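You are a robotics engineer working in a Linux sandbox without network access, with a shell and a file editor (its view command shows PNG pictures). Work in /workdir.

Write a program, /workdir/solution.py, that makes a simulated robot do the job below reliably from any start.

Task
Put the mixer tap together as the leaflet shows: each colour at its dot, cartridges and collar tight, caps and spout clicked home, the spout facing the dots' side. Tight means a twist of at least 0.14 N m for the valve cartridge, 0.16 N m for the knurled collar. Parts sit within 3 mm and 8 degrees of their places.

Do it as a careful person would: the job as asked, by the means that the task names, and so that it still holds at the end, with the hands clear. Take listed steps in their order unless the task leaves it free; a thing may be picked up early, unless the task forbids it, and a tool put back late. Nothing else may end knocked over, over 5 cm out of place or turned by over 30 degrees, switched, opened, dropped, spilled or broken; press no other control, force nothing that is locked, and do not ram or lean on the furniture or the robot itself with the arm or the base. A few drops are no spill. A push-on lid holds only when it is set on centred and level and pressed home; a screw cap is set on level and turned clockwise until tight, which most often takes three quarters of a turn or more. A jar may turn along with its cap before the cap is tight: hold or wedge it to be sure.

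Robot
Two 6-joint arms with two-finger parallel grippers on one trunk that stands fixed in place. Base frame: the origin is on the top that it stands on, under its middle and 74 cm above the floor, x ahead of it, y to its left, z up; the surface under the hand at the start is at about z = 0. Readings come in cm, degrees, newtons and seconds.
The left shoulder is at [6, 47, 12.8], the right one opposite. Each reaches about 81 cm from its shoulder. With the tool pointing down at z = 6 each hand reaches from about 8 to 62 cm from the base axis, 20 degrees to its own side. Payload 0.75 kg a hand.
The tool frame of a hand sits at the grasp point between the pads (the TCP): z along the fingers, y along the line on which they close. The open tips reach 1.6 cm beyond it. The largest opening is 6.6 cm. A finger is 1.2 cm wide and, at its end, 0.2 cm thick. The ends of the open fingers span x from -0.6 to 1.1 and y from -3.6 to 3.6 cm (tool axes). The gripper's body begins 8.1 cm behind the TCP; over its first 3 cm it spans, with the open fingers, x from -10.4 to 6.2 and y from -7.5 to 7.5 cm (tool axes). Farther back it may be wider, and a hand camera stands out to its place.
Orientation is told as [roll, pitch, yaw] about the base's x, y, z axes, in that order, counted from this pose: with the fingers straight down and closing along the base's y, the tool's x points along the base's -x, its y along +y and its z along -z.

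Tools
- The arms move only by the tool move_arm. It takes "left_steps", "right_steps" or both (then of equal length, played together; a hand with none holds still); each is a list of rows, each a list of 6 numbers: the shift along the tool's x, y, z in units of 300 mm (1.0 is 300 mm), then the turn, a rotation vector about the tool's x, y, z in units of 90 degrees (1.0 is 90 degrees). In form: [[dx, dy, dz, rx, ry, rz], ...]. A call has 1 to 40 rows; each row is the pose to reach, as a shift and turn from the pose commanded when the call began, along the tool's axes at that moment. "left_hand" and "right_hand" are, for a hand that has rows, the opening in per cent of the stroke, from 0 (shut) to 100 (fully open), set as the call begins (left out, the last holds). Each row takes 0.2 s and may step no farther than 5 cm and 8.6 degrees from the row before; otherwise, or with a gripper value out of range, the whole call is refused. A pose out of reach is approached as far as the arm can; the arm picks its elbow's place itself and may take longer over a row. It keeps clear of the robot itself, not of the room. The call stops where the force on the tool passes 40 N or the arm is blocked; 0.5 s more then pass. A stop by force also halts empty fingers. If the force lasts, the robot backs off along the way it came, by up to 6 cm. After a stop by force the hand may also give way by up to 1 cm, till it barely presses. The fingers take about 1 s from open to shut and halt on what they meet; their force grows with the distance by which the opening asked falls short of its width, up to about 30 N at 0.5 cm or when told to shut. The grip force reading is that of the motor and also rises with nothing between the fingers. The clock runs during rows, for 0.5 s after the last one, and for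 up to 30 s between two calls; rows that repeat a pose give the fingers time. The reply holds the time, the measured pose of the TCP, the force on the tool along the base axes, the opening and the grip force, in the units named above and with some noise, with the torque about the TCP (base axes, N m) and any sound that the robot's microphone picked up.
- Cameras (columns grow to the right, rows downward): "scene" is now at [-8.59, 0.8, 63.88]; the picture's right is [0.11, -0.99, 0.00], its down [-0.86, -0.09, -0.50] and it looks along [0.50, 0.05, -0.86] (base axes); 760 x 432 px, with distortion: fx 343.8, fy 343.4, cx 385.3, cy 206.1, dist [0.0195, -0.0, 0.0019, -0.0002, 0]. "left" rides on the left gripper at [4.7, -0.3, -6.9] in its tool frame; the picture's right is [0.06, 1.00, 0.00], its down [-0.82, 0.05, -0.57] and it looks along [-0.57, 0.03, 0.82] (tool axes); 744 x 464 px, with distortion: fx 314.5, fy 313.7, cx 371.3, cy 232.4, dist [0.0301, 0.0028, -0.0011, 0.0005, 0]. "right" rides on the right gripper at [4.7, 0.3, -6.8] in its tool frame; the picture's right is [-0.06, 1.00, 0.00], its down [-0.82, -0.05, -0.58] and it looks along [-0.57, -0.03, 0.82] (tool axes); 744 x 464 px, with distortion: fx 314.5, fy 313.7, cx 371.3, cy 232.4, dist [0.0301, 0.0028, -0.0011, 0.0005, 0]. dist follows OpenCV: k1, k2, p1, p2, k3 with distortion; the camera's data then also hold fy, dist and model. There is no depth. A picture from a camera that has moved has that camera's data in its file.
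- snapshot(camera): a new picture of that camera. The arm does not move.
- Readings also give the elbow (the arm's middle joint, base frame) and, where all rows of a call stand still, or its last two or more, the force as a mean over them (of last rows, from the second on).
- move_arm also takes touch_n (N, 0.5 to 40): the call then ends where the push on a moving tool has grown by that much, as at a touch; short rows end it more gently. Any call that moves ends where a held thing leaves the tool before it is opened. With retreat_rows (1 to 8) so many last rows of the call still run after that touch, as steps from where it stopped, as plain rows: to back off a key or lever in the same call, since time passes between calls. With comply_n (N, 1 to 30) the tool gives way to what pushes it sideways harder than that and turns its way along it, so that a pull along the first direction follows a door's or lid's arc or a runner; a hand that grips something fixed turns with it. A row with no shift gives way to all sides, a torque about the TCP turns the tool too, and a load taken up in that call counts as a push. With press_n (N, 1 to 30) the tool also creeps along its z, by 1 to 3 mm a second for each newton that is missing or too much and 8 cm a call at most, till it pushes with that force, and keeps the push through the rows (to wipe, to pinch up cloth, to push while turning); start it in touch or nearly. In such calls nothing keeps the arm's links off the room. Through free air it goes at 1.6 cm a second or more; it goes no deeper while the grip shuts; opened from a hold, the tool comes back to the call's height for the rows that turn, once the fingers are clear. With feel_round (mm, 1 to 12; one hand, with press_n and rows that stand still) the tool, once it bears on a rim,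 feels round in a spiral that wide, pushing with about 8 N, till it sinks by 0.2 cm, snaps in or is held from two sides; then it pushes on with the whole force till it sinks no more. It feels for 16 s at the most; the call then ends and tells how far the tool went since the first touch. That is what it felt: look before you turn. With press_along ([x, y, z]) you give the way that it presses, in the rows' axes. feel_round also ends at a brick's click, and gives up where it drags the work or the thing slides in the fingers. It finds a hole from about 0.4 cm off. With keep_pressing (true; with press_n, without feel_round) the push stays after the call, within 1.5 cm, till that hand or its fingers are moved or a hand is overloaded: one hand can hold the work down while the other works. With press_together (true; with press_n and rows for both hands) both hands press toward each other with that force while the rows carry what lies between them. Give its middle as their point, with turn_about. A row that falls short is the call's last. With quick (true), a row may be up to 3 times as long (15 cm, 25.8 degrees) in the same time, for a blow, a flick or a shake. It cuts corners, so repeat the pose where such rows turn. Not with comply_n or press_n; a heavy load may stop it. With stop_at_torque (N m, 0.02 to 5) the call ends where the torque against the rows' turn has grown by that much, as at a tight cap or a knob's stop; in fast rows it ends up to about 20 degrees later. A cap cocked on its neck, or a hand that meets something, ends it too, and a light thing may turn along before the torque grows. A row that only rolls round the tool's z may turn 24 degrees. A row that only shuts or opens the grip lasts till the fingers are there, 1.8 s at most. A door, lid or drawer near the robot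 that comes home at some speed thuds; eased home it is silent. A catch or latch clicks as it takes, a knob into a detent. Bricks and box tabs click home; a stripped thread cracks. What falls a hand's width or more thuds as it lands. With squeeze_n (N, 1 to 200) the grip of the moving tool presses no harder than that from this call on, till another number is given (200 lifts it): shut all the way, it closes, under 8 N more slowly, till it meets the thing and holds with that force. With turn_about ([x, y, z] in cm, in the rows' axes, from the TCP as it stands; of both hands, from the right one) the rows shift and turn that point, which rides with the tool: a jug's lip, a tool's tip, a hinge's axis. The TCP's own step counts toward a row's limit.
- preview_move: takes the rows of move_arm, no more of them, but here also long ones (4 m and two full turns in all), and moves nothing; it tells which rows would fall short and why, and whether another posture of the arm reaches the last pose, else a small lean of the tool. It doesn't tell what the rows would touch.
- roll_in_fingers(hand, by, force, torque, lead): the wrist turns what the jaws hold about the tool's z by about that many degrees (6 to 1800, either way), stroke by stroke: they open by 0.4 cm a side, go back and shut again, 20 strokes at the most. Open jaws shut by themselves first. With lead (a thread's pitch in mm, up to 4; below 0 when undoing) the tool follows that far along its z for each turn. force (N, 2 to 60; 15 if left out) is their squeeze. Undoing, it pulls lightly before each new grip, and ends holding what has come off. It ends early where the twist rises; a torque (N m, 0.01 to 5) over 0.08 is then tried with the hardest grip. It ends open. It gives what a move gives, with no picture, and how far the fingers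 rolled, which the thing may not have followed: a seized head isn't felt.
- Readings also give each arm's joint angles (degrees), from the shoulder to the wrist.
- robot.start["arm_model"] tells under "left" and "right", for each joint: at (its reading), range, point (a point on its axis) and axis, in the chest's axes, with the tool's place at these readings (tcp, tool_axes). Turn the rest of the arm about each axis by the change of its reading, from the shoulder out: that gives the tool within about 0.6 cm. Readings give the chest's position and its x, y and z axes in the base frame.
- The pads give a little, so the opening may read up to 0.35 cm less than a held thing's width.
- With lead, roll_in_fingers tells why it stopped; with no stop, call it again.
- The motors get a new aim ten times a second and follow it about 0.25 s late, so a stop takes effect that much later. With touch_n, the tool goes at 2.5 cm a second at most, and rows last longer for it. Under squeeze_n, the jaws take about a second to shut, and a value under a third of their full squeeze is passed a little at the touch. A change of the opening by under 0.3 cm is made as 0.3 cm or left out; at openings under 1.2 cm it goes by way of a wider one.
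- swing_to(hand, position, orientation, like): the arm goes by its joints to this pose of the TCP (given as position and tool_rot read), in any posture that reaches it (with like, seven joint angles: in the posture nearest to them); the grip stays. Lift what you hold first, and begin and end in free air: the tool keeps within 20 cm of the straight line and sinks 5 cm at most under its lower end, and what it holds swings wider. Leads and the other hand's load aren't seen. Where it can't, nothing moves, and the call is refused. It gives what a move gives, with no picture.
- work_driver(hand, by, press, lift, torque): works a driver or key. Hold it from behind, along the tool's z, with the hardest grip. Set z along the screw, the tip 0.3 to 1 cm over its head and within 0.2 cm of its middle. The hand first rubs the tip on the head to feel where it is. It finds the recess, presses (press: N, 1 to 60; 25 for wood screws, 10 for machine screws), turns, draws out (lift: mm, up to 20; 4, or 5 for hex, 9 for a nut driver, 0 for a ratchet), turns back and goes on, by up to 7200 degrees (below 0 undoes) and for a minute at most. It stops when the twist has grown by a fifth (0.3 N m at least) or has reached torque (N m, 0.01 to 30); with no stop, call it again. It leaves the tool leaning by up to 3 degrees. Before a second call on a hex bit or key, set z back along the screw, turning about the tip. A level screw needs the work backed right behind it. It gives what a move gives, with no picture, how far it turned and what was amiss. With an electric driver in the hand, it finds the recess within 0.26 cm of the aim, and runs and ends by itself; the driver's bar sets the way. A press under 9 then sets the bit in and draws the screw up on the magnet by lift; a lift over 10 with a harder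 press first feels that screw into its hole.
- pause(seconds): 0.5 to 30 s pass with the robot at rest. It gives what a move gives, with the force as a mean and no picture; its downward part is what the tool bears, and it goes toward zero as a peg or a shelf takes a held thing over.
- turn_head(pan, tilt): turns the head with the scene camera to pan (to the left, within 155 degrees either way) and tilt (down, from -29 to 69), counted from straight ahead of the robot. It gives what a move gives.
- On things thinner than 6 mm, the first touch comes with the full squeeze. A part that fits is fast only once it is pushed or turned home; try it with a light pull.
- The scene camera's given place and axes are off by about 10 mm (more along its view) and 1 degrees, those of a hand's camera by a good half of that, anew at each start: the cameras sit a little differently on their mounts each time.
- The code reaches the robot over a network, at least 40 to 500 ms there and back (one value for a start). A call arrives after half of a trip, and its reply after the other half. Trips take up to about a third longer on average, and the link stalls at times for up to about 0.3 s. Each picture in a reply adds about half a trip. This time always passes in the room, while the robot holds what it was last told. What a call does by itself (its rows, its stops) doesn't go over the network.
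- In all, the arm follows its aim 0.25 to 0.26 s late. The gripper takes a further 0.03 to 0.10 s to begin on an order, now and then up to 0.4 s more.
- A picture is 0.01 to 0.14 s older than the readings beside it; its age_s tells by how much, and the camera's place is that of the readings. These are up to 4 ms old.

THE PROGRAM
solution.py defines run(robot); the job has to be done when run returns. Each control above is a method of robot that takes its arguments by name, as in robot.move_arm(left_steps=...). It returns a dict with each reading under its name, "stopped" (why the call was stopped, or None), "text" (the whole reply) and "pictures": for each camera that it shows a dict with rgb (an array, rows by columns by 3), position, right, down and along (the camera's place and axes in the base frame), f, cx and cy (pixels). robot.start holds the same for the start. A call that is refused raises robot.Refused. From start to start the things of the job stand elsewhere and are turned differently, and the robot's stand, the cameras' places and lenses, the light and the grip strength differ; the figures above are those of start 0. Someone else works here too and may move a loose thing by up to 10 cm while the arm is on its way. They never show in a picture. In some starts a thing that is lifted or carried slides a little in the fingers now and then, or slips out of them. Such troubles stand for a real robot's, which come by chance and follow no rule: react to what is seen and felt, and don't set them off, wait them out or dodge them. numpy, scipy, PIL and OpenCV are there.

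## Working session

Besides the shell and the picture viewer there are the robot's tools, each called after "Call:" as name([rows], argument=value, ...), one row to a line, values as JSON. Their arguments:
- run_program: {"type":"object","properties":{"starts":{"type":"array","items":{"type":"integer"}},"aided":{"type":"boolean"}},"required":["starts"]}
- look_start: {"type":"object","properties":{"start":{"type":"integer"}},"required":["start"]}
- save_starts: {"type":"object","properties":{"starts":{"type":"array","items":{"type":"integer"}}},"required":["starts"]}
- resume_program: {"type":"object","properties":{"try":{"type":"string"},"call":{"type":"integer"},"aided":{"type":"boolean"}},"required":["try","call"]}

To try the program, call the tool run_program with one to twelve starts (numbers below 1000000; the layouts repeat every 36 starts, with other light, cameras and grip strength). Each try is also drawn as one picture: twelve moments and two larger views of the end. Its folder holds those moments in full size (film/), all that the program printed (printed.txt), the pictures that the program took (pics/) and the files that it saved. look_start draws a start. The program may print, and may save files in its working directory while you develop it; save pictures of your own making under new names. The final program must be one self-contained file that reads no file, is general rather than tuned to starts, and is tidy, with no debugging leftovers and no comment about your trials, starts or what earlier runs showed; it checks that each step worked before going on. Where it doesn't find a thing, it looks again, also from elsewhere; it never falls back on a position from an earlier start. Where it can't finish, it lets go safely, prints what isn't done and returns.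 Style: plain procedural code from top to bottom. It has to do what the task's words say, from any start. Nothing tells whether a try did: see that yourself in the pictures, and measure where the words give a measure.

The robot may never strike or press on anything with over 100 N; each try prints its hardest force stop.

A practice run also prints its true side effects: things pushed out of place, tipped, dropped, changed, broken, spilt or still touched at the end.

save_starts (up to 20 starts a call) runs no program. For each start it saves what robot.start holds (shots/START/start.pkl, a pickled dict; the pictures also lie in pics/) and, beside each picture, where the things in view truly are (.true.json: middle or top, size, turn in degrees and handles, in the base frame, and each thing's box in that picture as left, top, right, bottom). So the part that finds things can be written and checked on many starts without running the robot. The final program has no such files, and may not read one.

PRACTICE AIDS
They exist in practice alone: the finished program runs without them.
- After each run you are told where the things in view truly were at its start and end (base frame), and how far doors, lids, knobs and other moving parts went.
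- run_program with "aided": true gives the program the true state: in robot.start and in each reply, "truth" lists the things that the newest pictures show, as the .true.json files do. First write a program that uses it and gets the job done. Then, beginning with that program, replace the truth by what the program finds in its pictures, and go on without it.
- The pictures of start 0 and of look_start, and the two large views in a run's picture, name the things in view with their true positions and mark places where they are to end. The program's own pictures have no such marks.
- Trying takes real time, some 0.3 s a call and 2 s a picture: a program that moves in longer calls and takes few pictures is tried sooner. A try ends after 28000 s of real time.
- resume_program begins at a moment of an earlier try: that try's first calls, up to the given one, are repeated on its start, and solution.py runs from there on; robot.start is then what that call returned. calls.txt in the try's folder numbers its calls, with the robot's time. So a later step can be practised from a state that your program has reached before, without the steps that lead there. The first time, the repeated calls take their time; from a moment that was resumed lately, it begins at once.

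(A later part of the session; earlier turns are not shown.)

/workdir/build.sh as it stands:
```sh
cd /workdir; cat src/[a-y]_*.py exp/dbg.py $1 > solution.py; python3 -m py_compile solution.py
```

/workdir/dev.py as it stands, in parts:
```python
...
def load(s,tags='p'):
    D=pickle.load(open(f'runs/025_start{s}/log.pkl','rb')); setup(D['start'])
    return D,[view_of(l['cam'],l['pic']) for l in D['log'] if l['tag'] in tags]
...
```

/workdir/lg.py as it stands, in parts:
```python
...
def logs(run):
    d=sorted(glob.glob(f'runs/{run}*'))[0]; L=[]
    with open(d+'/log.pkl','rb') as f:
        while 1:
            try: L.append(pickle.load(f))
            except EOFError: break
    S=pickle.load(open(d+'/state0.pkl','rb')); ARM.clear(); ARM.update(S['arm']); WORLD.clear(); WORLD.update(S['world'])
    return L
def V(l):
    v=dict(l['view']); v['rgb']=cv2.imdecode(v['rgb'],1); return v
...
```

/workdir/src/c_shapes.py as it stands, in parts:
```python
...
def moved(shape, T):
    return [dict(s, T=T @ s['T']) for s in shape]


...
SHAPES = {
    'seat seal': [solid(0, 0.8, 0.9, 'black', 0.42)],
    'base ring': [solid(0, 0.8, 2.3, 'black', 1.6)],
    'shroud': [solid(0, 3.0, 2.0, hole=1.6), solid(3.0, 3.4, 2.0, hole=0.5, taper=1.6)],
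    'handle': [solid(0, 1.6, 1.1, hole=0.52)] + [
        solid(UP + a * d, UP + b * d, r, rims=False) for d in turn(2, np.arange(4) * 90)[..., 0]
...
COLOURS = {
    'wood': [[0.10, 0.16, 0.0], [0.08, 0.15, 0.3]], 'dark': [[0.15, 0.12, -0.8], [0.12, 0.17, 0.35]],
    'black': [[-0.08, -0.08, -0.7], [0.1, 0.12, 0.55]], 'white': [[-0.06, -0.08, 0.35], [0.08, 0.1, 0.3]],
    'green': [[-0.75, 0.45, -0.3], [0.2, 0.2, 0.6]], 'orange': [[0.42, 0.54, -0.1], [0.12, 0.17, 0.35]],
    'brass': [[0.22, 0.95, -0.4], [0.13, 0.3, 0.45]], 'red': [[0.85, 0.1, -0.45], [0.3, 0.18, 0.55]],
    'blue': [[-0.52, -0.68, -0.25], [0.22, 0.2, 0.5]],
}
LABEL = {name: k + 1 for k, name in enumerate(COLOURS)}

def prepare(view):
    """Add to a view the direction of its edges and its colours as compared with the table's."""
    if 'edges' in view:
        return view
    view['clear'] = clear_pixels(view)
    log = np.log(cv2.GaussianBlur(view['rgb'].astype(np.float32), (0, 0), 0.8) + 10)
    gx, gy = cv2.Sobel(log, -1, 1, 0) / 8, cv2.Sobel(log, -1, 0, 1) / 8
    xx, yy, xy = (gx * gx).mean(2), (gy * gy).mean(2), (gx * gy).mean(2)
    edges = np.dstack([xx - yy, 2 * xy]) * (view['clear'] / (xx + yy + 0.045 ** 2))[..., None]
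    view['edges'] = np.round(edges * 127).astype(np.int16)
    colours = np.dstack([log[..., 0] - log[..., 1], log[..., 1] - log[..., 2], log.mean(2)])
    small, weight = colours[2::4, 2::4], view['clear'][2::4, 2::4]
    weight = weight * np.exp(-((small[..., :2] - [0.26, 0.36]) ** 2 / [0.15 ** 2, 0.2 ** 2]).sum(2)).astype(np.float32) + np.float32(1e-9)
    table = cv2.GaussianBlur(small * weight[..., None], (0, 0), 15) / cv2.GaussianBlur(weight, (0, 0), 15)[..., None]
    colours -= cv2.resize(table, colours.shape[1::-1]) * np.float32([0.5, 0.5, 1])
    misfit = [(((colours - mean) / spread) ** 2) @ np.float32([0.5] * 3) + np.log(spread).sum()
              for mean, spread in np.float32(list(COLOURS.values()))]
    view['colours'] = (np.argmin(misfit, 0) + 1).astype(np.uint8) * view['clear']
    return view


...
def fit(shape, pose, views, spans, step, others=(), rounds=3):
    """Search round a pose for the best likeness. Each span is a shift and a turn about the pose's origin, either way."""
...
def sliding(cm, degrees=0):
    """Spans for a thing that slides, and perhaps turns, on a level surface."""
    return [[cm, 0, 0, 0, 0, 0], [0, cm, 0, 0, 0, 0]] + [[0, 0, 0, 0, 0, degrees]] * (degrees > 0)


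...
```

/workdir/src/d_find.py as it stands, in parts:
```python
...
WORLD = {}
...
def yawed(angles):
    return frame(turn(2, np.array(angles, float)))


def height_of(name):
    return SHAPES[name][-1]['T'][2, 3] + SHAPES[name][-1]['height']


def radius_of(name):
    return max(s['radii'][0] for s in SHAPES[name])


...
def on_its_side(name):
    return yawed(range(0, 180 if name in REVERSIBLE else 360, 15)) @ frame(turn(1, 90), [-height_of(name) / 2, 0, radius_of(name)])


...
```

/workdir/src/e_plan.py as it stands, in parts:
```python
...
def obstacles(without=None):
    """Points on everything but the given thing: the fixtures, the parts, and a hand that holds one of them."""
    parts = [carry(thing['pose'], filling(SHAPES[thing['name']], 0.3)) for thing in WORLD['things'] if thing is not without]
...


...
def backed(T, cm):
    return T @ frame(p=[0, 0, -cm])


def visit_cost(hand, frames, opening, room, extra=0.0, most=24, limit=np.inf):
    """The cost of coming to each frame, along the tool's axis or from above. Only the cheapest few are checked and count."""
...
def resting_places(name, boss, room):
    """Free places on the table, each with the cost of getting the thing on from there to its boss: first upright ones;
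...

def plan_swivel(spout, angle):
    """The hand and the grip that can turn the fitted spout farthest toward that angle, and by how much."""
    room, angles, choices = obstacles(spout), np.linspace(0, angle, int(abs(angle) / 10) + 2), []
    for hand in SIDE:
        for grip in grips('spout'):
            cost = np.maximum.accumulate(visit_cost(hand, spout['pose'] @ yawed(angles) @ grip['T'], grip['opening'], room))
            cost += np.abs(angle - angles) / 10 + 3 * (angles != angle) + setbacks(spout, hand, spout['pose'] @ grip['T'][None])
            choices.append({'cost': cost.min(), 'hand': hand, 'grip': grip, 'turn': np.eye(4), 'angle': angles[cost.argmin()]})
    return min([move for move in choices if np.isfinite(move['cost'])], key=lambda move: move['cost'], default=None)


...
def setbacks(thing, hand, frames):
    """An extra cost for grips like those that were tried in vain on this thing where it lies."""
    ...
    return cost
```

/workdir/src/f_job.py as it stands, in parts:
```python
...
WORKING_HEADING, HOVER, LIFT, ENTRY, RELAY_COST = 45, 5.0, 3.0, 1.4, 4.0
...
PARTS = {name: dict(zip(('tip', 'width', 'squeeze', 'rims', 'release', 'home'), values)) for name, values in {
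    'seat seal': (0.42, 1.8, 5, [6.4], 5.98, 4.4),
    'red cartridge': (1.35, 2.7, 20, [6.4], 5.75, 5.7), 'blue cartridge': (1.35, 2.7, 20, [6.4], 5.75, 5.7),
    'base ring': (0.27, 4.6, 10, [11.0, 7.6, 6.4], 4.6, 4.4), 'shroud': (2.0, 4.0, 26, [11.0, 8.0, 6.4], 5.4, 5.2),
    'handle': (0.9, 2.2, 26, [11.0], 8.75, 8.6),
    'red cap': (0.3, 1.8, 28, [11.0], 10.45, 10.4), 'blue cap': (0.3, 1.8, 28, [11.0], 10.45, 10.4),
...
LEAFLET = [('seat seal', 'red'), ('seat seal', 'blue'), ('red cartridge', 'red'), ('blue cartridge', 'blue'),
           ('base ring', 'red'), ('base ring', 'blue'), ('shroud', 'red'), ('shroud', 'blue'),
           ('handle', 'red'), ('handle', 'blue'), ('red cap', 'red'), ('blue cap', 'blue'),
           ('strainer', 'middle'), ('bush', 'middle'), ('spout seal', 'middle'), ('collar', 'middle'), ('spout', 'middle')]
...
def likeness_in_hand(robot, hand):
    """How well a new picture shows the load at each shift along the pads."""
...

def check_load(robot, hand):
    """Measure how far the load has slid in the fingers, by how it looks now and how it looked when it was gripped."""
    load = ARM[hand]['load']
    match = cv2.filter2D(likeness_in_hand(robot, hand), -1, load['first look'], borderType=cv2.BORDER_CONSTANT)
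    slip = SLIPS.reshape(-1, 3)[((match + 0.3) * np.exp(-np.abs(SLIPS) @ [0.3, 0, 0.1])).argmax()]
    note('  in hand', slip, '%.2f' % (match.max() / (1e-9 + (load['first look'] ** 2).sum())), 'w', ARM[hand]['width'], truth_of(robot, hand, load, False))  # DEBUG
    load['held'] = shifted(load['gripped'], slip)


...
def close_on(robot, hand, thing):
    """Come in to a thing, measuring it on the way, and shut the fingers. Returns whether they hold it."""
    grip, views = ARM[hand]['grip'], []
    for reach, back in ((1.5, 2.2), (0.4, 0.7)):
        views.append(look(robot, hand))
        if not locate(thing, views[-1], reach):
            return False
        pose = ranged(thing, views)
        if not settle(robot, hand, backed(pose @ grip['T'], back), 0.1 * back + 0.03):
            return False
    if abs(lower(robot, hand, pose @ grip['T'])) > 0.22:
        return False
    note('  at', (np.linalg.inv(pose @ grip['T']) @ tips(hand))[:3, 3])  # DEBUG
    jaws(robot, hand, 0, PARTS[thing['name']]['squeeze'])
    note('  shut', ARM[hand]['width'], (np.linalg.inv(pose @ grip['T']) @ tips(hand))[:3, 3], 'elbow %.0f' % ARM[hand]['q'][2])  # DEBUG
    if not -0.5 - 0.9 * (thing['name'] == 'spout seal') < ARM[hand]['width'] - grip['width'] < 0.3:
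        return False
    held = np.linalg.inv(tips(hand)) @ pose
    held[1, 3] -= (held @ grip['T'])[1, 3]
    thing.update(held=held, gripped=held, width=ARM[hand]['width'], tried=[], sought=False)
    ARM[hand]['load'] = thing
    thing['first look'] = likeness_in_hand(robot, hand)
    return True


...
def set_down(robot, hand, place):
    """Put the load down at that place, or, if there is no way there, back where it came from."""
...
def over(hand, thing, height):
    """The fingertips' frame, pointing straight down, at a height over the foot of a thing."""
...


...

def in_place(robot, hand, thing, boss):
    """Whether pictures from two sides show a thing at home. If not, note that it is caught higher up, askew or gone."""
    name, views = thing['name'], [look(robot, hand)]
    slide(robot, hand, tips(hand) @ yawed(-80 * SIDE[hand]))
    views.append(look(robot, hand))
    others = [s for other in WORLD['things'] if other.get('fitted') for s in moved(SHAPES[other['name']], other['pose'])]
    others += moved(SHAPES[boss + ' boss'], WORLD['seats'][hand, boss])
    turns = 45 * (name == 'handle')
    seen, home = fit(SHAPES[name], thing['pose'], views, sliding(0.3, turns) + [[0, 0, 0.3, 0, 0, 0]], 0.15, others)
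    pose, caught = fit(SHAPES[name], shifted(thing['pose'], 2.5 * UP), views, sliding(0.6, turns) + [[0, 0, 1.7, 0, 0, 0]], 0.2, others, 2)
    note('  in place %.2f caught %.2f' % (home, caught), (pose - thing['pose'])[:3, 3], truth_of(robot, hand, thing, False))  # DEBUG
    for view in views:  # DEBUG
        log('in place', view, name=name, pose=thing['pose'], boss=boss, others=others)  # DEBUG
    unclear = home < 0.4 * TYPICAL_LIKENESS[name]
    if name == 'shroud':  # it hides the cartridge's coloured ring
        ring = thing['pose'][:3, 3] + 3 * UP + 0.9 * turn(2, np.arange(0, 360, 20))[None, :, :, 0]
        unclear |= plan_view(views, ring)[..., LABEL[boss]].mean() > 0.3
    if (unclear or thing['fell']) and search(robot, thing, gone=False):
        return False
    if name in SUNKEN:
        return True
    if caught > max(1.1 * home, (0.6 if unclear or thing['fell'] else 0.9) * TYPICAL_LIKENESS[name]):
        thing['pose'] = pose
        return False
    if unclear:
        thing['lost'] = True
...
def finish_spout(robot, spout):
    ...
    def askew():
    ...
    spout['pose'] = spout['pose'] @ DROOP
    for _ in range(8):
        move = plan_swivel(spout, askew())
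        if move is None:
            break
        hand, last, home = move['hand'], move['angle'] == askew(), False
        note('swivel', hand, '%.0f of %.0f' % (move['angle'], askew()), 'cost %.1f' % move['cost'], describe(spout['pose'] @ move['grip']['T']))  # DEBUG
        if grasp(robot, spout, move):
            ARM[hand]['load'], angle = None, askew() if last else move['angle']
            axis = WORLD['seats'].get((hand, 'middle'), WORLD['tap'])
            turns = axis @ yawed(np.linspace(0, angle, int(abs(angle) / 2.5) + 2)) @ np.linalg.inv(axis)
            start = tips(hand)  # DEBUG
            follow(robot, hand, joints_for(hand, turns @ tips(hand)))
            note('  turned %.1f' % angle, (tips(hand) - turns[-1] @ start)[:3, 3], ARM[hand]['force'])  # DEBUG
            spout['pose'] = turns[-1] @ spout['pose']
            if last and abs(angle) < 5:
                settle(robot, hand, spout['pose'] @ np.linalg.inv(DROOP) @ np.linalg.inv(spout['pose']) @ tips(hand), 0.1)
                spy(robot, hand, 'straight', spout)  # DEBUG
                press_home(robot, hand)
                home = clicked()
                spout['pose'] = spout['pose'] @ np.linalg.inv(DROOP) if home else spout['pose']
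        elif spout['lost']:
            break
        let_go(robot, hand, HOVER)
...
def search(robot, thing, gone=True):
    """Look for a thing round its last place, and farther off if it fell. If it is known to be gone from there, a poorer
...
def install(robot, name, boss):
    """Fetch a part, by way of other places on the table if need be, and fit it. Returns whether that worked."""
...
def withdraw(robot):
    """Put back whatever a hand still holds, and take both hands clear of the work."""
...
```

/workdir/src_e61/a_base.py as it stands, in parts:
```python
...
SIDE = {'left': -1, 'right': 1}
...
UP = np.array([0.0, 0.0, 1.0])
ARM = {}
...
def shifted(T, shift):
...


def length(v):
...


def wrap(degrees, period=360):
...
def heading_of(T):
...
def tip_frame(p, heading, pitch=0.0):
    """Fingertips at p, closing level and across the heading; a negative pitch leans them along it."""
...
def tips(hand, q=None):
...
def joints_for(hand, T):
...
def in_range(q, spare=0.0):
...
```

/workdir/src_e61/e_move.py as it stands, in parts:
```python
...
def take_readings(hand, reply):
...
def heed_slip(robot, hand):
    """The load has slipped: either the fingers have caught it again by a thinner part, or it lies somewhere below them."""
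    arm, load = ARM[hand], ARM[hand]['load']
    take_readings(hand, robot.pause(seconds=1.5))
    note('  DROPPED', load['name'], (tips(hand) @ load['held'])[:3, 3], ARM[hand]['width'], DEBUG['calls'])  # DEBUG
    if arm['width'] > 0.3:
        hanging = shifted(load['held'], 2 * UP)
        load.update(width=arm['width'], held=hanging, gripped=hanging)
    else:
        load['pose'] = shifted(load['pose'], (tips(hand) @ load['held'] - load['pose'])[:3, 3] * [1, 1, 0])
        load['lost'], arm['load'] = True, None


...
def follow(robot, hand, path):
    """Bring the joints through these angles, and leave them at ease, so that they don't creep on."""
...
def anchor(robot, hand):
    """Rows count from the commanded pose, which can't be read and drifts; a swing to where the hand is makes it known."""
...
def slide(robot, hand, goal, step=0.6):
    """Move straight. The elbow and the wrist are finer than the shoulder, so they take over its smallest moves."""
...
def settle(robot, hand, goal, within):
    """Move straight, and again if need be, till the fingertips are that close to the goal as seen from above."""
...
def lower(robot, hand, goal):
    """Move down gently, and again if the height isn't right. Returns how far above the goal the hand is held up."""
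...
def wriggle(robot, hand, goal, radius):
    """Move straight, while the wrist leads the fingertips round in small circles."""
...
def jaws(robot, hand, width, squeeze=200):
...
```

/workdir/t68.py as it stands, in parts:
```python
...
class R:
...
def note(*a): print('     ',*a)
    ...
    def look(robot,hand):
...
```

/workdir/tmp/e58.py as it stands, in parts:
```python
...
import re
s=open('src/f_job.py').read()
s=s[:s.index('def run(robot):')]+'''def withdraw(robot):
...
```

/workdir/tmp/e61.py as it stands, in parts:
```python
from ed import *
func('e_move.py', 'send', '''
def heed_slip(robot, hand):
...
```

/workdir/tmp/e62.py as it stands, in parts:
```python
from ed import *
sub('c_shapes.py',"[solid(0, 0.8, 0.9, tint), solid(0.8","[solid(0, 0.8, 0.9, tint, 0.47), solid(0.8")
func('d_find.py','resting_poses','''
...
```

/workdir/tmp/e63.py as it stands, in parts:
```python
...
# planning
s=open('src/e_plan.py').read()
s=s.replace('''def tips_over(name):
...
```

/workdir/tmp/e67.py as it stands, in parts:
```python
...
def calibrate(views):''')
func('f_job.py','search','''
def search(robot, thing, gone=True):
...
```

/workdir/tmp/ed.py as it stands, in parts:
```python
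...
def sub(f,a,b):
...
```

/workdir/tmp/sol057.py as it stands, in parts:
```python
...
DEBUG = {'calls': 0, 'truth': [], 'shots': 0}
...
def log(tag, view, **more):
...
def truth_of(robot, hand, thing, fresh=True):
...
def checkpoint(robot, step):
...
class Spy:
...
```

```bash
cd /workdir; cp -r src src_e68; cat > tmp/e69.py <<'E'
from ed import *
sub('c_shapes.py',"""    'blue': [[-0.52, -0.68, -0.25], [0.22, 0.2, 0.5]],
}
LABEL = {name: k + 1 for k, name in enumerate(COLOURS)}""","""    'blue': [[-0.52, -0.68, -0.25], [0.22, 0.2, 0.5]], 'green in glare': [[-0.36, 0.12, 0.15], [0.09, 0.09, 0.3]],
}
LABEL = {name: k + 1 for k, name in enumerate(COLOURS)}""")
sub('c_shapes.py',"""    view['colours'] = (np.argmin(misfit, 0) + 1).astype(np.uint8) * view['clear']""",
"""    view['colours'] = np.uint8([LABEL[name.split()[0]] for name in COLOURS])[np.argmin(misfit, 0)] * view['clear']""")
sub('e_plan.py','''def plan_swivel(spout, angle):''','''def swivelled(hand, angles):
    """Turns about the middle boss, where that arm finds it."""
    axis = WORLD['seats'].get((hand, 'middle'), WORLD['tap'])
    return axis @ yawed(angles) @ np.linalg.inv(axis)


def plan_swivel(spout, angle):''')
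sub('e_plan.py','''            cost = np.maximum.accumulate(visit_cost(hand, spout['pose'] @ yawed(angles) @ grip['T'], grip['opening'], room))
            cost += np.abs(angle - angles) / 10 + 3 * (angles != angle) + setbacks(spout, hand, spout['pose'] @ grip['T'][None])
''','''            frames = swivelled(hand, angles) @ spout['pose'] @ grip['T']
            cost = np.maximum.accumulate(visit_cost(hand, frames, grip['opening'], room))
            cost += np.abs(angle - angles) / 10 + 3 * (angles != angle) + setbacks(spout, hand, frames[:1])
''')
sub('f_job.py','''            ARM[hand]['load'], angle = None, askew() if last else move['angle']
            axis = WORLD['seats'].get((hand, 'middle'), WORLD['tap'])
            turns = axis @ yawed(np.linspace(0, angle, int(abs(angle) / 2.5) + 2)) @ np.linalg.inv(axis)
            start = tips(hand)  # DEBUG
            follow(robot, hand, joints_for(hand, turns @ tips(hand)))
            note('  turned %.1f' % angle, (tips(hand) - turns[-1] @ start)[:3, 3], ARM[hand]['force'])  # DEBUG
            spout['pose'] = turns[-1] @ spout['pose']
''','''            ARM[hand]['load'], angle, start = None, askew() if last else move['angle'], tips(hand)
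            path = joints_for(hand, swivelled(hand, np.linspace(0, angle, int(abs(angle) / 2.5) + 2)) @ start)
            follow(robot, hand, path[:1 + np.cumprod(in_range(path[1:], -1)).sum()])
            note('  turned %.1f of %.1f' % (wrap(heading_of(tips(hand)) - heading_of(start)), angle), (tips(hand) - swivelled(hand, angle) @ start)[:3, 3], ARM[hand]['force'])  # DEBUG
            spout['pose'] = swivelled(hand, heading_of(tips(hand)) - heading_of(start)) @ spout['pose']
''')
# position grip for the spout seal
sub('f_job.py','''    jaws(robot, hand, 0, PARTS[thing['name']]['squeeze'])
''','''    jaws(robot, hand, SOFT_HOLD * (thing['name'] == 'spout seal'), PARTS[thing['name']]['squeeze'])
''')
sub('f_job.py','''    if not -0.5 - 0.9 * (thing['name'] == 'spout seal') < ARM[hand]['width'] - grip['width'] < 0.3:
        return False
    held = np.linalg.inv(tips(hand)) @ pose
    held[1, 3] -= (held @ grip['T'])[1, 3]
    thing.update(held=held, gripped=held, width=ARM[hand]['width'], tried=[], sought=False)
    ARM[hand]['load'] = thing
    thing['first look'] = likeness_in_hand(robot, hand)
    return True
''','''    if not -0.6 < ARM[hand]['width'] - grip['width'] < 0.3:
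        return False
    held = np.linalg.inv(tips(hand)) @ pose
    held[1, 3] -= (held @ grip['T'])[1, 3]
    take_up(robot, hand, thing, held)
    return True
''')
sub('f_job.py','''def check_load(robot, hand):''','''def take_up(robot, hand, thing, held):
    """Note that the hand holds a thing, and how it looks there."""
    thing.update(held=held, gripped=held, width=ARM[hand]['width'], tried=[], sought=False)
    ARM[hand]['load'] = thing
    thing['first look'] = likeness_in_hand(robot, hand)


def check_load(robot, hand):''')
sub('f_job.py','''DROOP = ''','''SOFT_HOLD = 2.1  # the fingers shut no farther on the spout seal: squashed any more, it can fall into the bush
# For the flat parts, should one land on edge in its bore: the height at which the fingertips can take it by its faces.
ON_EDGE = {'seat seal': 5.75, 'strainer': 6.45, 'spout seal': 7.0}
DROOP = ''')
sub('e_move.py',"    if arm['width'] > 0.3:\n","    if arm['width'] > 0.3 and load['name'] != 'spout seal':\n")
sub('f_job.py','''def in_place(robot''','''def pinch_out(robot, hand, thing, boss):
    """Take a part that stands on edge in its bore by its faces, trying all round, and lay it on the table."""
    arm, name = ARM[hand], thing['name']
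    for angle in (90, 60, 120, 30, 0, -30):
        hold = tip_frame(WORLD['seats'][hand, boss][:3, 3] + ON_EDGE[name] * UP, SIDE[hand] * (WORKING_HEADING + angle))
        jaws(robot, hand, height_of(name) + 0.25)
        settle(robot, hand, backed(hold, 2), 0.06)
        wriggle(robot, hand, hold, 0.1)
        note('  pinch', angle, (tips(hand) - hold)[:3, 3], arm['force'], arm['width'])  # DEBUG
        jaws(robot, hand, 0, 8)
        note('  shut', arm['width'])  # DEBUG
        slide(robot, hand, backed(hold, 2))
        note('  up', arm['width'], truth_of(robot, hand, thing, False))  # DEBUG
        log('pinch', look(robot, hand), name=name, pose=thing['pose'])  # DEBUG
        if arm['width'] > 0.5:
            break
    else:
        return
    held = np.linalg.inv(tip_frame((2 * radius_of(name) - 0.4) * UP, 90)) @ on_its_side(name)[0]
    arm['grip'], room = {'width': arm['width'], 'opening': 2}, obstacles(thing)
    take_up(robot, hand, thing, held)
    places, costs = list(resting_places(name, boss, room))[1]
    if slide(robot, hand, backed(hold, 5)):
        set_down(robot, hand, places[visit_cost(hand, places @ np.linalg.inv(held), 2, room, costs, 200).argmin()])


def in_place(robot''')
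E
PYTHONPATH=tmp python3 tmp/e69.py; cat > exp/pinch.py <<'E'
def run(robot):
    DEBUG['aided'] = 'truth' in robot.start
    now = robot.start['time_s']
    d, st, name, boss, hand = ('066_start171', 1, 'seat seal', 'blue', 'right') if now < 1000 else ('066_start173', 14, 'spout seal', 'middle', 'left')
    S = pickle.load(open('/workdir/runs/%s/state%d.pkl' % (d, st), 'rb')); ARM.update(S['arm']); WORLD.update(S['world']); DEBUG['calls'] = S['calls']
    robot = Spy(robot); note('resumed', d, now)
    for h in SIDE:
        take_readings(h, robot.start); ARM[h]['command'] = ARM[h]['q']; anchor(robot, h)
    checkpoint(robot, 0)
    thing = [t for t in WORLD['things'] if t['name'] == name and not t.get('fitted')][0]
    thing['pose'] = shifted(WORLD['seats'][hand, boss], PARTS[name]['home'] * UP)
    pinch_out(robot, hand, thing, boss)
    if thing['pose'][2, 3] < 4: print(install(robot, name, boss))
    withdraw(robot)
E
sh build.sh exp/pinch.py; sed -n 264,266p runs/066_start171/calls.txt; sed -n 1188,1190p runs/066_start173/calls.txt
```

```text
264 475.8 s snapshot
265 478.1 s move_arm
266 480.4 s move_arm
1188 2319.1 s snapshot
1189 2321.1 s move_arm
1190 2322.1 s swing_to
```

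Call:
resume_program(try="066_start171", call=264, aided=true)

```text
start 171: the program ran to its end; ended at 644 s after 55 calls; force stops 0; side effects: none; picture: runs/067_start171/film.png
truly, at the start (base frame, cm): seat seal middle [38.7, 0.5, 0.4], turned -16.0 degrees; base ring middle [39.1, 41.1, 0.4], turned -158.0 degrees; valve shroud middle [54.4, 35.3, 1.7], turned 93.0 degrees; cross handle middle [51.1, 23.0, 0.8], turned 88.0 degrees; seat seal middle [45.4, -35.7, 0.4], turned -26.0 degrees; base ring middle [20.7, -27.6, 0.4], turned 32.0 degrees; valve shroud middle [14.1, 3.5, 1.7], turned 29.0 degrees; cross handle middle [3.5, -21.2, 0.8], turned -153.0 degrees; flow strainer middle [5.3, -11.9, 0.4], turned 175.0 degrees; spout bush middle [37.0, -6.3, 0.7], turned 179.0 degrees; spout seal middle [13.9, 22.2, 0.4], turned 151.0 degrees; valve cartridge middle [31.4, 16.7, 2.9], turned -62.0 degrees; index cap middle [14.4, -20.6, 0.6], turned 86.0 degrees; valve cartridge middle [32.1, 32.2, 2.9], turned -89.0 degrees; index cap middle [7.0, 7.1, 0.6], turned -146.0 degrees; knurled collar middle [23.0, 25.4, 0.9], turned -35.0 degrees
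truly, at the end (base frame, cm): seat seal middle [29.5, 5.5, 4.8], turned -3.0 degrees; base ring middle [39.1, 41.1, 0.4], turned -158.0 degrees; valve shroud middle [54.4, 35.3, 1.7], turned 93.0 degrees; cross handle middle [51.1, 23.0, 0.8], turned 88.0 degrees; seat seal middle [29.4, -9.5, 5.3], turned 90.0 degrees; base ring middle [20.7, -27.6, 0.4], turned 32.0 degrees; valve shroud middle [14.1, 3.5, 1.7], turned 29.0 degrees; cross handle middle [3.5, -21.2, 0.8], turned -153.0 degrees; flow strainer middle [5.3, -11.9, 0.4], turned 175.0 degrees; spout bush middle [37.0, -6.3, 0.7], turned 179.0 degrees; spout seal middle [13.9, 22.2, 0.4], turned 151.0 degrees; valve cartridge middle [31.4, 16.7, 2.9], turned -62.0 degrees; index cap middle [14.4, -20.6, 0.6], turned 86.0 degrees; valve cartridge middle [32.1, 32.2, 2.9], turned -89.0 degrees; index cap middle [7.0, 7.1, 0.6], turned -146.0 degrees; knurled collar middle [23.0, 25.4, 0.9], turned -35.0 degrees
```

```bash
cd /workdir; cut -c1-200 runs/067_start171/notes.txt; python3 lg.py 067_start171 "t=='pinch'" 6
```

```text
resumed 066_start171 475.8
== step 0 calls 235 cpu 1
  pinch 90 [ 0.03 -0.06  0.69] [-1.5 -3.4  8.4] 1.15
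  shut 0.0
  up 0.0 unseen
  pinch 60 [ 0.13 -0.16  0.68] [-2.9 -7.3  5.8] 1.06
  shut 0.0
  up 0.0 [29.4, -9.5, 5.4] tilt 64 yaw 107.0
  pinch 120 [-0.09  0.05  0.65] [-1.  -4.1  8.2] 1.08
  shut 0.0
  up 0.0 [29.4, -9.5, 5.4] tilt 64 yaw 107.0
  pinch 30 [-0.06 -0.01  0.67] [ 0.4 -0.7 10.9] 1.03
  shut 0.0
  up 0.0 [29.4, -9.5, 5.4] tilt 64 yaw 107.0
  pinch 0 [0.04 0.1  0.29] [-0.3 -0.9  1.8] 1.01
  shut 0.0
  up 0.0 [29.4, -9.5, 5.4] tilt 64 yaw 107.0
  pinch -30 [-0.04 -0.09  0.66] [-4.7 -7.2  9.6] 1.08
  shut 0.0
  up 0.0 [29.4, -9.5, 5.3] tilt 48 yaw 90.0
  route left 3 lack 0.0 gap 2.0 [22.29 22.   22.  ]
  route right 3 lack 0.0 gap 1.4 [ 7.92 22.   22.  ]
```

View /workdir/tmp/m.png

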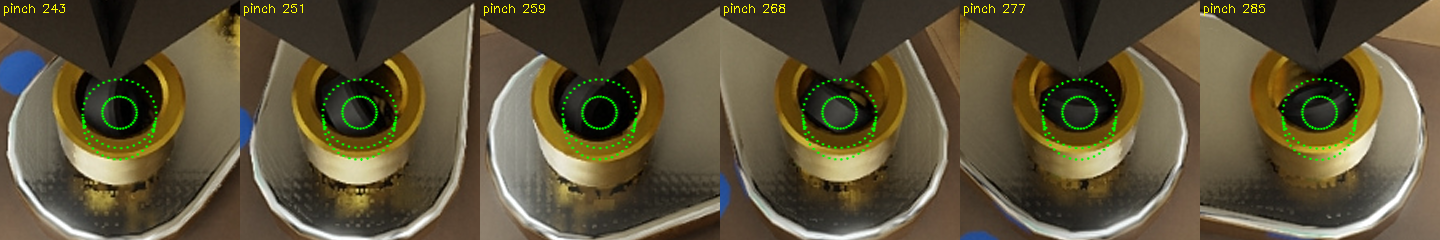

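```bash
cd /workdir; cat > exp/twist.py <<'E'
def run(robot):
    DEBUG['aided'] = 'truth' in robot.start
    now = robot.start['time_s']
    d, st, name, boss, hand = ('066_start171', 1, 'seat seal', 'blue', 'right') if now < 1000 else ('066_start173', 14, 'spout seal', 'middle', 'left')
    S = pickle.load(open('/workdir/runs/%s/state%d.pkl' % (d, st), 'rb')); ARM.update(S['arm']); WORLD.update(S['world']); DEBUG['calls'] = S['calls']
    robot = Spy(robot); note('resumed', d, now)
    for h in SIDE:
        take_readings(h, robot.start); ARM[h]['command'] = ARM[h]['q']; anchor(robot, h)
    checkpoint(robot, 0)
    thing = [t for t in WORLD['things'] if t['name'] == name and not t.get('fitted')][0]
    thing['pose'] = shifted(WORLD['seats'][hand, boss], PARTS[name]['home'] * UP)
    top = over(hand, thing, 0.85)
    jaws(robot, hand, 0, 10)
    settle(robot, hand, backed(top, 2.4), 0.06)
    short = lower(robot, hand, top)
    note('short', short, ARM[hand]['force'])
    for k in range(8):
        for angle in (-120, 0):
            slide(robot, hand, backed(top, max(short - 0.5, 0)) @ yawed(angle * SIDE[hand]))
            short = (tips(hand) - top)[2, 3]
            note(k, angle, (tips(hand) - top)[:3, 3], ARM[hand]['force'])
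        if k % 2 or short < 0.4:
            slide(robot, hand, backed(top, 2.6))
            log('pinch', look(robot, hand), name=name, pose=thing['pose'])
            note(truth_of(robot, hand, thing, False))
            settle(robot, hand, backed(top, short + 0.3), 0.06)
        if short < 0.4: break
    slide(robot, hand, backed(top, 4.2))
E
sh build.sh exp/twist.py
```

```text
(no output)
```

Call:
resume_program(try="066_start171", call=264, aided=true)

```text
start 171: the program ran to its end; ended at 608 s after 45 calls; force stops 0; side effects: none; picture: runs/068_start171/film.png
truly, at the start (base frame, cm): seat seal middle [38.7, 0.5, 0.4], turned -16.0 degrees; base ring middle [39.1, 41.1, 0.4], turned -158.0 degrees; valve shroud middle [54.4, 35.3, 1.7], turned 93.0 degrees; cross handle middle [51.1, 23.0, 0.8], turned 88.0 degrees; seat seal middle [45.4, -35.7, 0.4], turned -26.0 degrees; base ring middle [20.7, -27.6, 0.4], turned 32.0 degrees; valve shroud middle [14.1, 3.5, 1.7], turned 29.0 degrees; cross handle middle [3.5, -21.2, 0.8], turned -153.0 degrees; flow strainer middle [5.3, -11.9, 0.4], turned 175.0 degrees; spout bush middle [37.0, -6.3, 0.7], turned 179.0 degrees; spout seal middle [13.9, 22.2, 0.4], turned 151.0 degrees; valve cartridge middle [31.4, 16.7, 2.9], turned -62.0 degrees; index cap middle [14.4, -20.6, 0.6], turned 86.0 degrees; valve cartridge middle [32.1, 32.2, 2.9], turned -89.0 degrees; index cap middle [7.0, 7.1, 0.6], turned -146.0 degrees; knurled collar middle [23.0, 25.4, 0.9], turned -35.0 degrees
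truly, at the end (base frame, cm): seat seal middle [29.5, 5.5, 4.8], turned -3.0 degrees; base ring middle [39.1, 41.1, 0.4], turned -158.0 degrees; valve shroud middle [54.4, 35.3, 1.7], turned 93.0 degrees; cross handle middle [51.1, 23.0, 0.8], turned 88.0 degrees; seat seal middle [29.6, -9.5, 5.3], turned 132.0 degrees; base ring middle [20.7, -27.6, 0.4], turned 32.0 degrees; valve shroud middle [14.1, 3.5, 1.7], turned 29.0 degrees; cross handle middle [3.5, -21.2, 0.8], turned -153.0 degrees; flow strainer middle [5.3, -11.9, 0.4], turned 175.0 degrees; spout bush middle [37.0, -6.3, 0.7], turned 179.0 degrees; spout seal middle [13.9, 22.2, 0.4], turned 151.0 degrees; valve cartridge middle [31.4, 16.7, 2.9], turned -62.0 degrees; index cap middle [14.4, -20.6, 0.6], turned 86.0 degrees; valve cartridge middle [32.1, 32.2, 2.9], turned -89.0 degrees; index cap middle [7.0, 7.1, 0.6], turned -146.0 degrees; knurled collar middle [23.0, 25.4, 0.9], turned -35.0 degrees
```

```bash
cd /workdir; cut -c1-200 runs/068_start171/notes.txt
```

```text
resumed 066_start171 475.8
== step 0 calls 235 cpu 1
short 0.8100696196356223 [-0.4  0.1  9.7]
0 -120 [0.21 0.29 0.84] [2.1 5.4 6.7]
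0 0 [0.34 0.03 0.75] [1.3 2.4 5.4]
1 -120 [0.   0.26 0.83] [-0.7  0.5  3.1]
1 0 [0.39 0.1  0.8 ] [2.6 2.5 6.8]
[29.6, -9.4, 5.3] tilt 90 yaw 134.0
2 -120 [0.07 0.14 0.86] [-2.2 -2.8  2.7]
2 0 [0.41 0.04 0.8 ] [3.5 4.7 7.1]
3 -120 [0.08 0.22 0.86] [0.8 2.7 1.9]
3 0 [0.45 0.02 0.8 ] [3.8 3.3 6.1]
[29.5, -9.5, 5.3] tilt 90 yaw 135.0
4 -120 [-0.03  0.23  0.78] [-0.2 -0.6  5. ]
4 0 [0.4  0.06 0.78] [1.7 1.4 5.9]
5 -120 [0.03 0.31 0.85] [-0.3  2.   4.2]
5 0 [0.41 0.05 0.81] [3.9 4.1 6.1]
[29.6, -9.5, 5.3] tilt 90 yaw 131.0
6 -120 [0.02 0.15 0.87] [-1.4 -2.8  1.8]
6 0 [0.37 0.05 0.81] [2.3 2.6 3.9]
7 -120 [-0.09  0.24  0.84] [ 0.1 -0.6  3.6]
7 0 [0.32 0.09 0.81] [3.5 3.1 5.4]
[29.6, -9.5, 5.3] tilt 90 yaw 132.0
```

```bash
cd /workdir; cat > t73.py <<'E'
from lg import *
np.set_printoptions(precision=2,suppress=True)
rows=[]
for d in sorted(glob.glob('runs/06[0-6]_*')+glob.glob('runs/057_*')):
    if not os.path.exists(d+'/state0.pkl') or not os.path.exists(d+'/log.pkl'): continue
    L=logs(d[5:]); prev=None
    for l in L:
        n=l.get('name')
        if n not in ('seat seal','spout seal'): continue
        if l['tag']=='held': prev=l
        if l['tag']=='last':
            out=[]
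            for x in (prev,l):
                v=V(x); hand=v['hand']
                boss=min([b for h,b in WORLD['seats'] if h==hand],key=lambda b:length((WORLD['seats'][hand,b]-x['pose'])[:2,3])); seat=WORLD['seats'][hand,boss]
                s,sc=fit(SHAPES[boss+' boss'],seat,[v],sliding(0.5),0.08,moved(SHAPES[n],x['pose']),4)
                sight=(x['pose']-v['T'])[:3,3]; u=sight*[1,1,0]/length(sight[:2]); R=np.array([u,np.cross(UP,u)])
                if n=='seat seal': p,pc=fit(SHAPES[n],x['pose'],[v],sliding(0.4),0.08,(),4)
                else: p,pc=x['pose'],0
                out+=[*(R@(s-seat)[:3,3]),sc,*(R@(p-x['pose'])[:3,3]),pc,*(R@(p-s)[:3,3])]
            rows.append((n,d[5:],l['calls'],np.degrees(np.arctan2(length(sight[:2]),-sight[2])),np.array(out)))
pickle.dump(rows,open('tmp/t73.pkl','wb'))
for n in ('seat seal','spout seal'):
    R=[r for r in rows if r[0]==n]; A=np.array([r[4] for r in R])
    print(n,len(R),'\n mean',A.mean(0),'\n sd  ',A.std(0))
    for r in sorted(R,key=lambda r:-abs(r[4][14]-np.median(A[:,14])))[:7]+[r for r in R if r[1][-3:] in('171','173')]: print('  ',r[1],r[2],'%.0f'%r[3],r[4])
E
time python3 t73.py
```

```text
seat seal 85 
 mean [-0.   -0.    0.6  -0.01 -0.    0.47 -0.   -0.01  0.    0.01  0.54 -0.   -0.    0.54 -0.01 -0.01] 
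 sd   [0.04 0.03 0.12 0.08 0.03 0.12 0.12 0.09 0.03 0.04 0.13 0.08 0.04 0.15 0.07 0.06]
   057_start134 123 27 [ 0.   -0.01  0.64 -0.02  0.06  0.4  -0.12 -0.04 -0.01  0.03  0.52 -0.22  0.01  0.33 -0.28 -0.04]
   066_start170 115 27 [ 0.01  0.03  0.62 -0.02  0.06  0.35 -0.02  0.   -0.    0.06  0.49  0.13  0.01  0.4   0.2  -0.02]
   057_start132 112 33 [-0.05  0.01  0.34  0.05 -0.01  0.23  0.01  0.    0.02  0.07  0.31 -0.1  -0.01  0.24 -0.24 -0.02]
   062_start11 232 36 [ 0.11 -0.05  0.51 -0.08 -0.04  0.33 -0.32  0.04  0.01  0.01  0.49  0.11  0.    0.3   0.16  0.04]
   057_start135 257 18 [-0.03 -0.03  0.77  0.1   0.    0.63  0.2   0.08  0.06  0.03  0.59  0.14  0.05  0.67  0.16  0.07]
   061_start147 108 28 [ 0.07  0.02  0.59  0.03 -0.02  0.35 -0.05 -0.13  0.01  0.01  0.57  0.18 -0.05  0.38  0.16 -0.14]
   066_start168 108 33 [-0.03  0.04  0.31  0.03 -0.04  0.22 -0.04 -0.05  0.04  0.13  0.22 -0.06  0.03  0.29 -0.15 -0.04]
   066_start171 219 34 [-0.07 -0.02  0.66 -0.11 -0.01  0.34  0.    0.09 -0.07  0.    0.62 -0.05 -0.07  0.42 -0.04  0.06]
   066_start171 260 18 [ 0.03  0.02  0.81 -0.1  -0.03  0.71 -0.12 -0.01  0.01  0.03  0.83 -0.01 -0.    0.81 -0.05  0.05]
   066_start173 115 25 [-0.01 -0.03  0.7   0.03 -0.03  0.51  0.03  0.01 -0.05 -0.03  0.55 -0.02 -0.06  0.53 -0.   -0.01]
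   066_start173 177 29 [ 0.03 -0.02  0.54 -0.05  0.01  0.55 -0.02  0.07  0.03 -0.01  0.55  0.11  0.    0.47  0.    0.07]
spout seal 32 
 mean [ 0.    0.01  0.56  0.    0.    0.   -0.01 -0.01 -0.02  0.02  0.52  0.    0.    0.   -0.   -0.02] 
 sd   [0.03 0.02 0.11 0.   0.   0.   0.07 0.07 0.03 0.02 0.1  0.   0.   0.   0.08 0.05]
   061_start138 1061 25 [ 0.04 -0.    0.61  0.    0.    0.    0.02 -0.    0.01 -0.02  0.69  0.    0.    0.   -0.17  0.05]
   062_start6 4445 26 [-0.02  0.05  0.5   0.    0.    0.    0.03  0.01 -0.03  0.03  0.57  0.    0.    0.    0.14 -0.02]
   057_start135 1103 38 [-0.04 -0.    0.58  0.    0.    0.   -0.05 -0.14 -0.01  0.03  0.56  0.    0.    0.   -0.14 -0.03]
   061_start127 1183 28 [ 0.01 -0.01  0.6   0.    0.    0.   -0.13  0.03 -0.05  0.    0.48  0.    0.    0.    0.11 -0.03]
   066_start173 1173 25 [-0.02  0.04  0.66  0.    0.    0.    0.04  0.   -0.07  0.04  0.6   0.    0.    0.   -0.12  0.07]
   062_start14 2085 35 [-0.03  0.    0.48  0.    0.    0.    0.02  0.04 -0.03  0.04  0.56  0.    0.    0.    0.11 -0.06]
   066_start165 1000 29 [ 0.    0.02  0.63  0.    0.    0.   -0.2  -0.   -0.01  0.03  0.57  0.    0.    0.   -0.12  0.01]
   066_start173 1173 25 [-0.02  0.04  0.66  0.    0.    0.    0.04  0.   -0.07  0.04  0.6   0.    0.    0.   -0.12  0.07]
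real	0m54.820s
user	0m48.249s
sys	0m4.506s
```

```bash
cd /workdir; sh build.sh exp/pinch.py
```

```text
(no output)
```

Call:
resume_program(try="066_start173", call=1188, aided=true)

```text
start 173: the program ran to its end; ended at 2557 s after 76 calls; force stops 0; side effects: none; picture: runs/069_start173/film.png
truly, at the start (base frame, cm): seat seal middle [17.4, 10.2, 0.4], turned -82.0 degrees; base ring middle [11.0, 29.9, 0.4], turned -163.0 degrees; valve shroud middle [47.1, -3.3, 1.7], turned -42.0 degrees; cross handle middle [28.6, 25.4, 0.8], turned -51.0 degrees; seat seal middle [23.3, -6.2, 0.4], turned 68.0 degrees; base ring middle [24.7, 1.2, 0.4], turned -108.0 degrees; valve shroud middle [52.3, -26.4, 1.7], turned 167.0 degrees; cross handle middle [30.3, -23.2, 0.8], turned -69.0 degrees; flow strainer middle [20.4, 24.3, 0.4], turned 136.0 degrees; spout bush middle [44.2, -10.5, 0.7], turned -149.0 degrees; spout seal middle [43.8, 9.4, 0.4], turned -173.0 degrees; valve cartridge middle [49.5, 19.4, 1.4], turned -19.0 degrees; index cap middle [26.9, -16.4, 0.6], turned -2.0 degrees; valve cartridge middle [48.4, 34.6, 1.4], turned -112.0 degrees; index cap middle [24.3, 14.6, 0.6], turned -174.0 degrees; knurled collar middle [29.9, 34.5, 0.9], turned -151.0 degrees
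truly, at the end (base frame, cm): base ring middle [34.5, 10.5, 4.8], turned -160.0 degrees; valve shroud middle [34.5, 10.5, 6.9], turned 23.0 degrees; cross handle middle [34.5, 10.5, 9.4], turned -90.0 degrees; base ring middle [34.6, -4.4, 4.8], turned -79.0 degrees; valve shroud middle [34.6, -4.5, 6.9], turned -102.0 degrees; cross handle middle [34.5, -4.5, 9.4], turned -91.0 degrees; flow strainer middle [34.4, 3.1, 4.8], turned 153.0 degrees; spout bush middle [34.4, 2.9, 5.9], turned -120.0 degrees; spout seal middle [34.6, 3.1, 6.4], turned -135.0 degrees; index cap middle [34.5, 10.5, 11.0], turned 19.0 degrees; index cap middle [34.5, -4.5, 11.0], turned 174.0 degrees; knurled collar middle [29.9, 34.5, 0.9], turned -151.0 degrees; tap spout middle [45.0, -23.4, 7.7], turned 0.0 degrees
```

```bash
cd /workdir; grep -v route runs/069_start173/notes.txt | cut -c1-160; cat runs/069_start173/printed.txt | tail -5
```

```text
resumed 066_start173 2319.1
== step 0 calls 1149 cpu 2
  pinch 90 [ 0.02  0.1  -0.3 ] [ 0.1  1.2 -2.4] 1.04
  shut 0.81
STOP left ['stopped in row 6 (left hand): the held thing left the tool; the commanded pose is now the measured one']
  up 0.0 unseen
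  pinch 60 [ 0.2  -0.26  0.67] [ 3.2 -6.1  0.4] 1.01
  shut 0.0
  up 0.0 [34.6, 3.1, 6.4] tilt 90 yaw -135.0
  pinch 120 [ 0.15 -0.24  0.81] [ 1.  -0.9 -0.4] 1.01
  shut 0.0
  up 0.0 [34.6, 3.1, 6.4] tilt 90 yaw -135.0
  pinch 30 [ 0.21 -0.17  0.77] [-0.2  0.6 -2.5] 1.01
  shut 0.0
  up 0.0 [34.6, 3.1, 6.4] tilt 90 yaw -135.0
  pinch 0 [ 0.25 -0.32  1.07] [-0.5  1.2 -2. ] 1.01
  shut 0.0
  up 0.0 [34.6, 3.1, 6.4] tilt 90 yaw -135.0
  pinch -30 [ 0.16 -0.19  0.91] [-1.7  2.8 -1.7] 1.01
  shut 0.0
  up 0.0 [34.6, 3.1, 6.4] tilt 90 yaw -135.0
```

```bash
cd /workdir; cat > tmp/e70.py <<'E'
from ed import *
import re
p='src/f_job.py'; s=open(p).read()
a=s.index('def pinch_out'); b=s.index('def in_place'); s=s[:a]+s[b:]
a=s.index('def take_up'); b=s.index('def check_load'); s=s[:a]+s[b:]
s=s.replace("""    take_up(robot, hand, thing, held)
""","""    thing.update(held=held, gripped=held, width=ARM[hand]['width'], tried=[], sought=False)
    ARM[hand]['load'] = thing
    thing['first look'] = likeness_in_hand(robot, hand)
""")
s=re.sub(r"# For the flat parts, should.*\nON_EDGE.*\n","",s)
open(p,'w').write(s)
sub('f_job.py',"""    if (unclear or thing['fell']) and search(""","""    if name == 'spout seal':  # held so lightly, it may have been lost on the way unfelt
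        thing['fell'] |= unclear
    if (unclear or thing['fell']) and search(""")
E
PYTHONPATH=tmp python3 tmp/e70.py; cat > exp/mid.py <<'E'
def work(robot, first):
    for step, (name, boss) in list(enumerate(LEAFLET))[12:]:
        checkpoint(robot, step)
        if not install(robot, name, boss):
            print('Not done', name, boss); checkpoint(robot, 99); break
    withdraw(robot)
E
sh build.sh exp/mid.py; diff src_e68/f_job.py src/f_job.py | grep -c .
```

```text
27
```

Call:
run_program(starts=[167,168])

```text
start 167: the program ran to its end; ended at 4323 s after 2353 calls; force stops 0; side effects: none; picture: runs/070_start167/film.png
truly, at the start (base frame, cm): seat seal middle [26.3, 26.1, 0.4], turned 137.0 degrees; base ring middle [18.9, 20.7, 0.4], turned 70.0 degrees; valve shroud middle [28.6, 35.4, 1.7], turned 152.0 degrees; cross handle middle [5.1, 15.9, 0.8], turned 85.0 degrees; seat seal middle [9.9, -13.4, 0.4], turned 66.0 degrees; base ring middle [34.1, -9.2, 0.4], turned -15.0 degrees; valve shroud middle [18.1, -24.7, 1.7], turned 55.0 degrees; cross handle middle [26.2, -43.4, 0.8], turned -83.0 degrees; flow strainer middle [22.8, 43.6, 0.4], turned 169.0 degrees; spout bush middle [13.4, -2.6, 0.7], turned -58.0 degrees; spout seal middle [41.8, 30.6, 0.4], turned -113.0 degrees; valve cartridge middle [35.3, 10.2, 1.4], turned 46.0 degrees; index cap middle [18.8, -14.3, 0.6], turned 11.0 degrees; valve cartridge middle [33.6, 44.2, 1.4], turned 84.0 degrees; index cap middle [15.6, 3.6, 0.6], turned -128.0 degrees; knurled collar middle [16.6, 34.1, 0.9], turned -122.0 degrees
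truly, at the end (base frame, cm): seat seal middle [26.3, 26.1, 0.4], turned 137.0 degrees; base ring middle [18.9, 20.7, 0.4], turned 70.0 degrees; valve shroud middle [28.6, 35.4, 1.7], turned 152.0 degrees; cross handle middle [5.1, 15.9, 0.8], turned 85.0 degrees; seat seal middle [9.9, -13.4, 0.4], turned 66.0 degrees; base ring middle [34.1, -9.2, 0.4], turned -15.0 degrees; valve shroud middle [18.1, -24.7, 1.7], turned 55.0 degrees; cross handle middle [26.2, -43.4, 0.8], turned -83.0 degrees; flow strainer middle [24.5, 3.1, 4.8], turned 148.0 degrees; spout bush middle [24.5, 3.0, 5.9], turned -61.0 degrees; spout seal middle [42.8, 30.0, 0.4], turned -106.0 degrees; valve cartridge middle [35.3, 10.2, 1.4], turned 46.0 degrees; index cap middle [18.8, -14.3, 0.6], turned 11.0 degrees; valve cartridge middle [33.6, 44.2, 1.4], turned 84.0 degrees; index cap middle [15.6, 3.6, 0.6], turned -128.0 degrees; knurled collar middle [16.6, 34.1, 0.9], turned -122.0 degrees
Not done spout seal middle

start 168: the program ran to its end; ended at 871 s after 491 calls; force stops 0; side effects: none; picture: runs/070_start168/film.png
truly, at the start (base frame, cm): seat seal middle [45.7, 2.0, 0.4], turned 80.0 degrees; base ring middle [60.4, 32.8, 0.4], turned -89.0 degrees; valve shroud middle [46.2, 9.9, 1.7], turned 32.0 degrees; cross handle middle [28.5, 43.1, 0.8], turned -43.0 degrees; seat seal middle [44.5, -2.3, 0.4], turned 129.0 degrees; base ring middle [25.7, -20.4, 0.4], turned -53.0 degrees; valve shroud middle [25.6, -12.0, 1.7], turned 11.0 degrees; cross handle middle [46.3, -35.3, 0.8], turned 79.0 degrees; flow strainer middle [18.7, -12.1, 0.4], turned -48.0 degrees; spout bush middle [20.3, -29.3, 0.7], turned -59.0 degrees; spout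 seal middle [11.9, 3.9, 0.4], turned 103.0 degrees; valve cartridge middle [48.9, 21.6, 1.4], turned -178.0 degrees; index cap middle [44.5, -10.1, 0.6], turned 89.0 degrees; valve cartridge middle [54.9, 40.3, 1.4], turned 147.0 degrees; index cap middle [34.1, 34.3, 0.6], turned 25.0 degrees; knurled collar middle [38.3, 40.9, 0.9], turned 95.0 degrees
truly, at the end (base frame, cm): seat seal middle [45.7, 2.0, 0.4], turned 80.0 degrees; base ring middle [60.4, 32.8, 0.4], turned -89.0 degrees; valve shroud middle [46.2, 9.9, 1.7], turned 32.0 degrees; cross handle middle [28.5, 43.1, 0.8], turned -43.0 degrees; seat seal middle [44.5, -2.3, 0.4], turned 129.0 degrees; base ring middle [25.7, -20.4, 0.4], turned -53.0 degrees; valve shroud middle [25.6, -12.0, 1.7], turned 11.0 degrees; cross handle middle [46.3, -35.3, 0.8], turned 79.0 degrees; valve cartridge middle [48.9, 21.6, 1.4], turned -178.0 degrees; index cap middle [44.5, -10.1, 0.6], turned 89.0 degrees; valve cartridge middle [54.9, 40.3, 1.4], turned 147.0 degrees; index cap middle [34.1, 34.3, 0.6], turned 25.0 degrees; knurled collar middle [34.5, 3.0, 7.1], turned 3.0 degrees; tap spout middle [30.4, 3.0, 13.2], turned -90.0 degrees
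```

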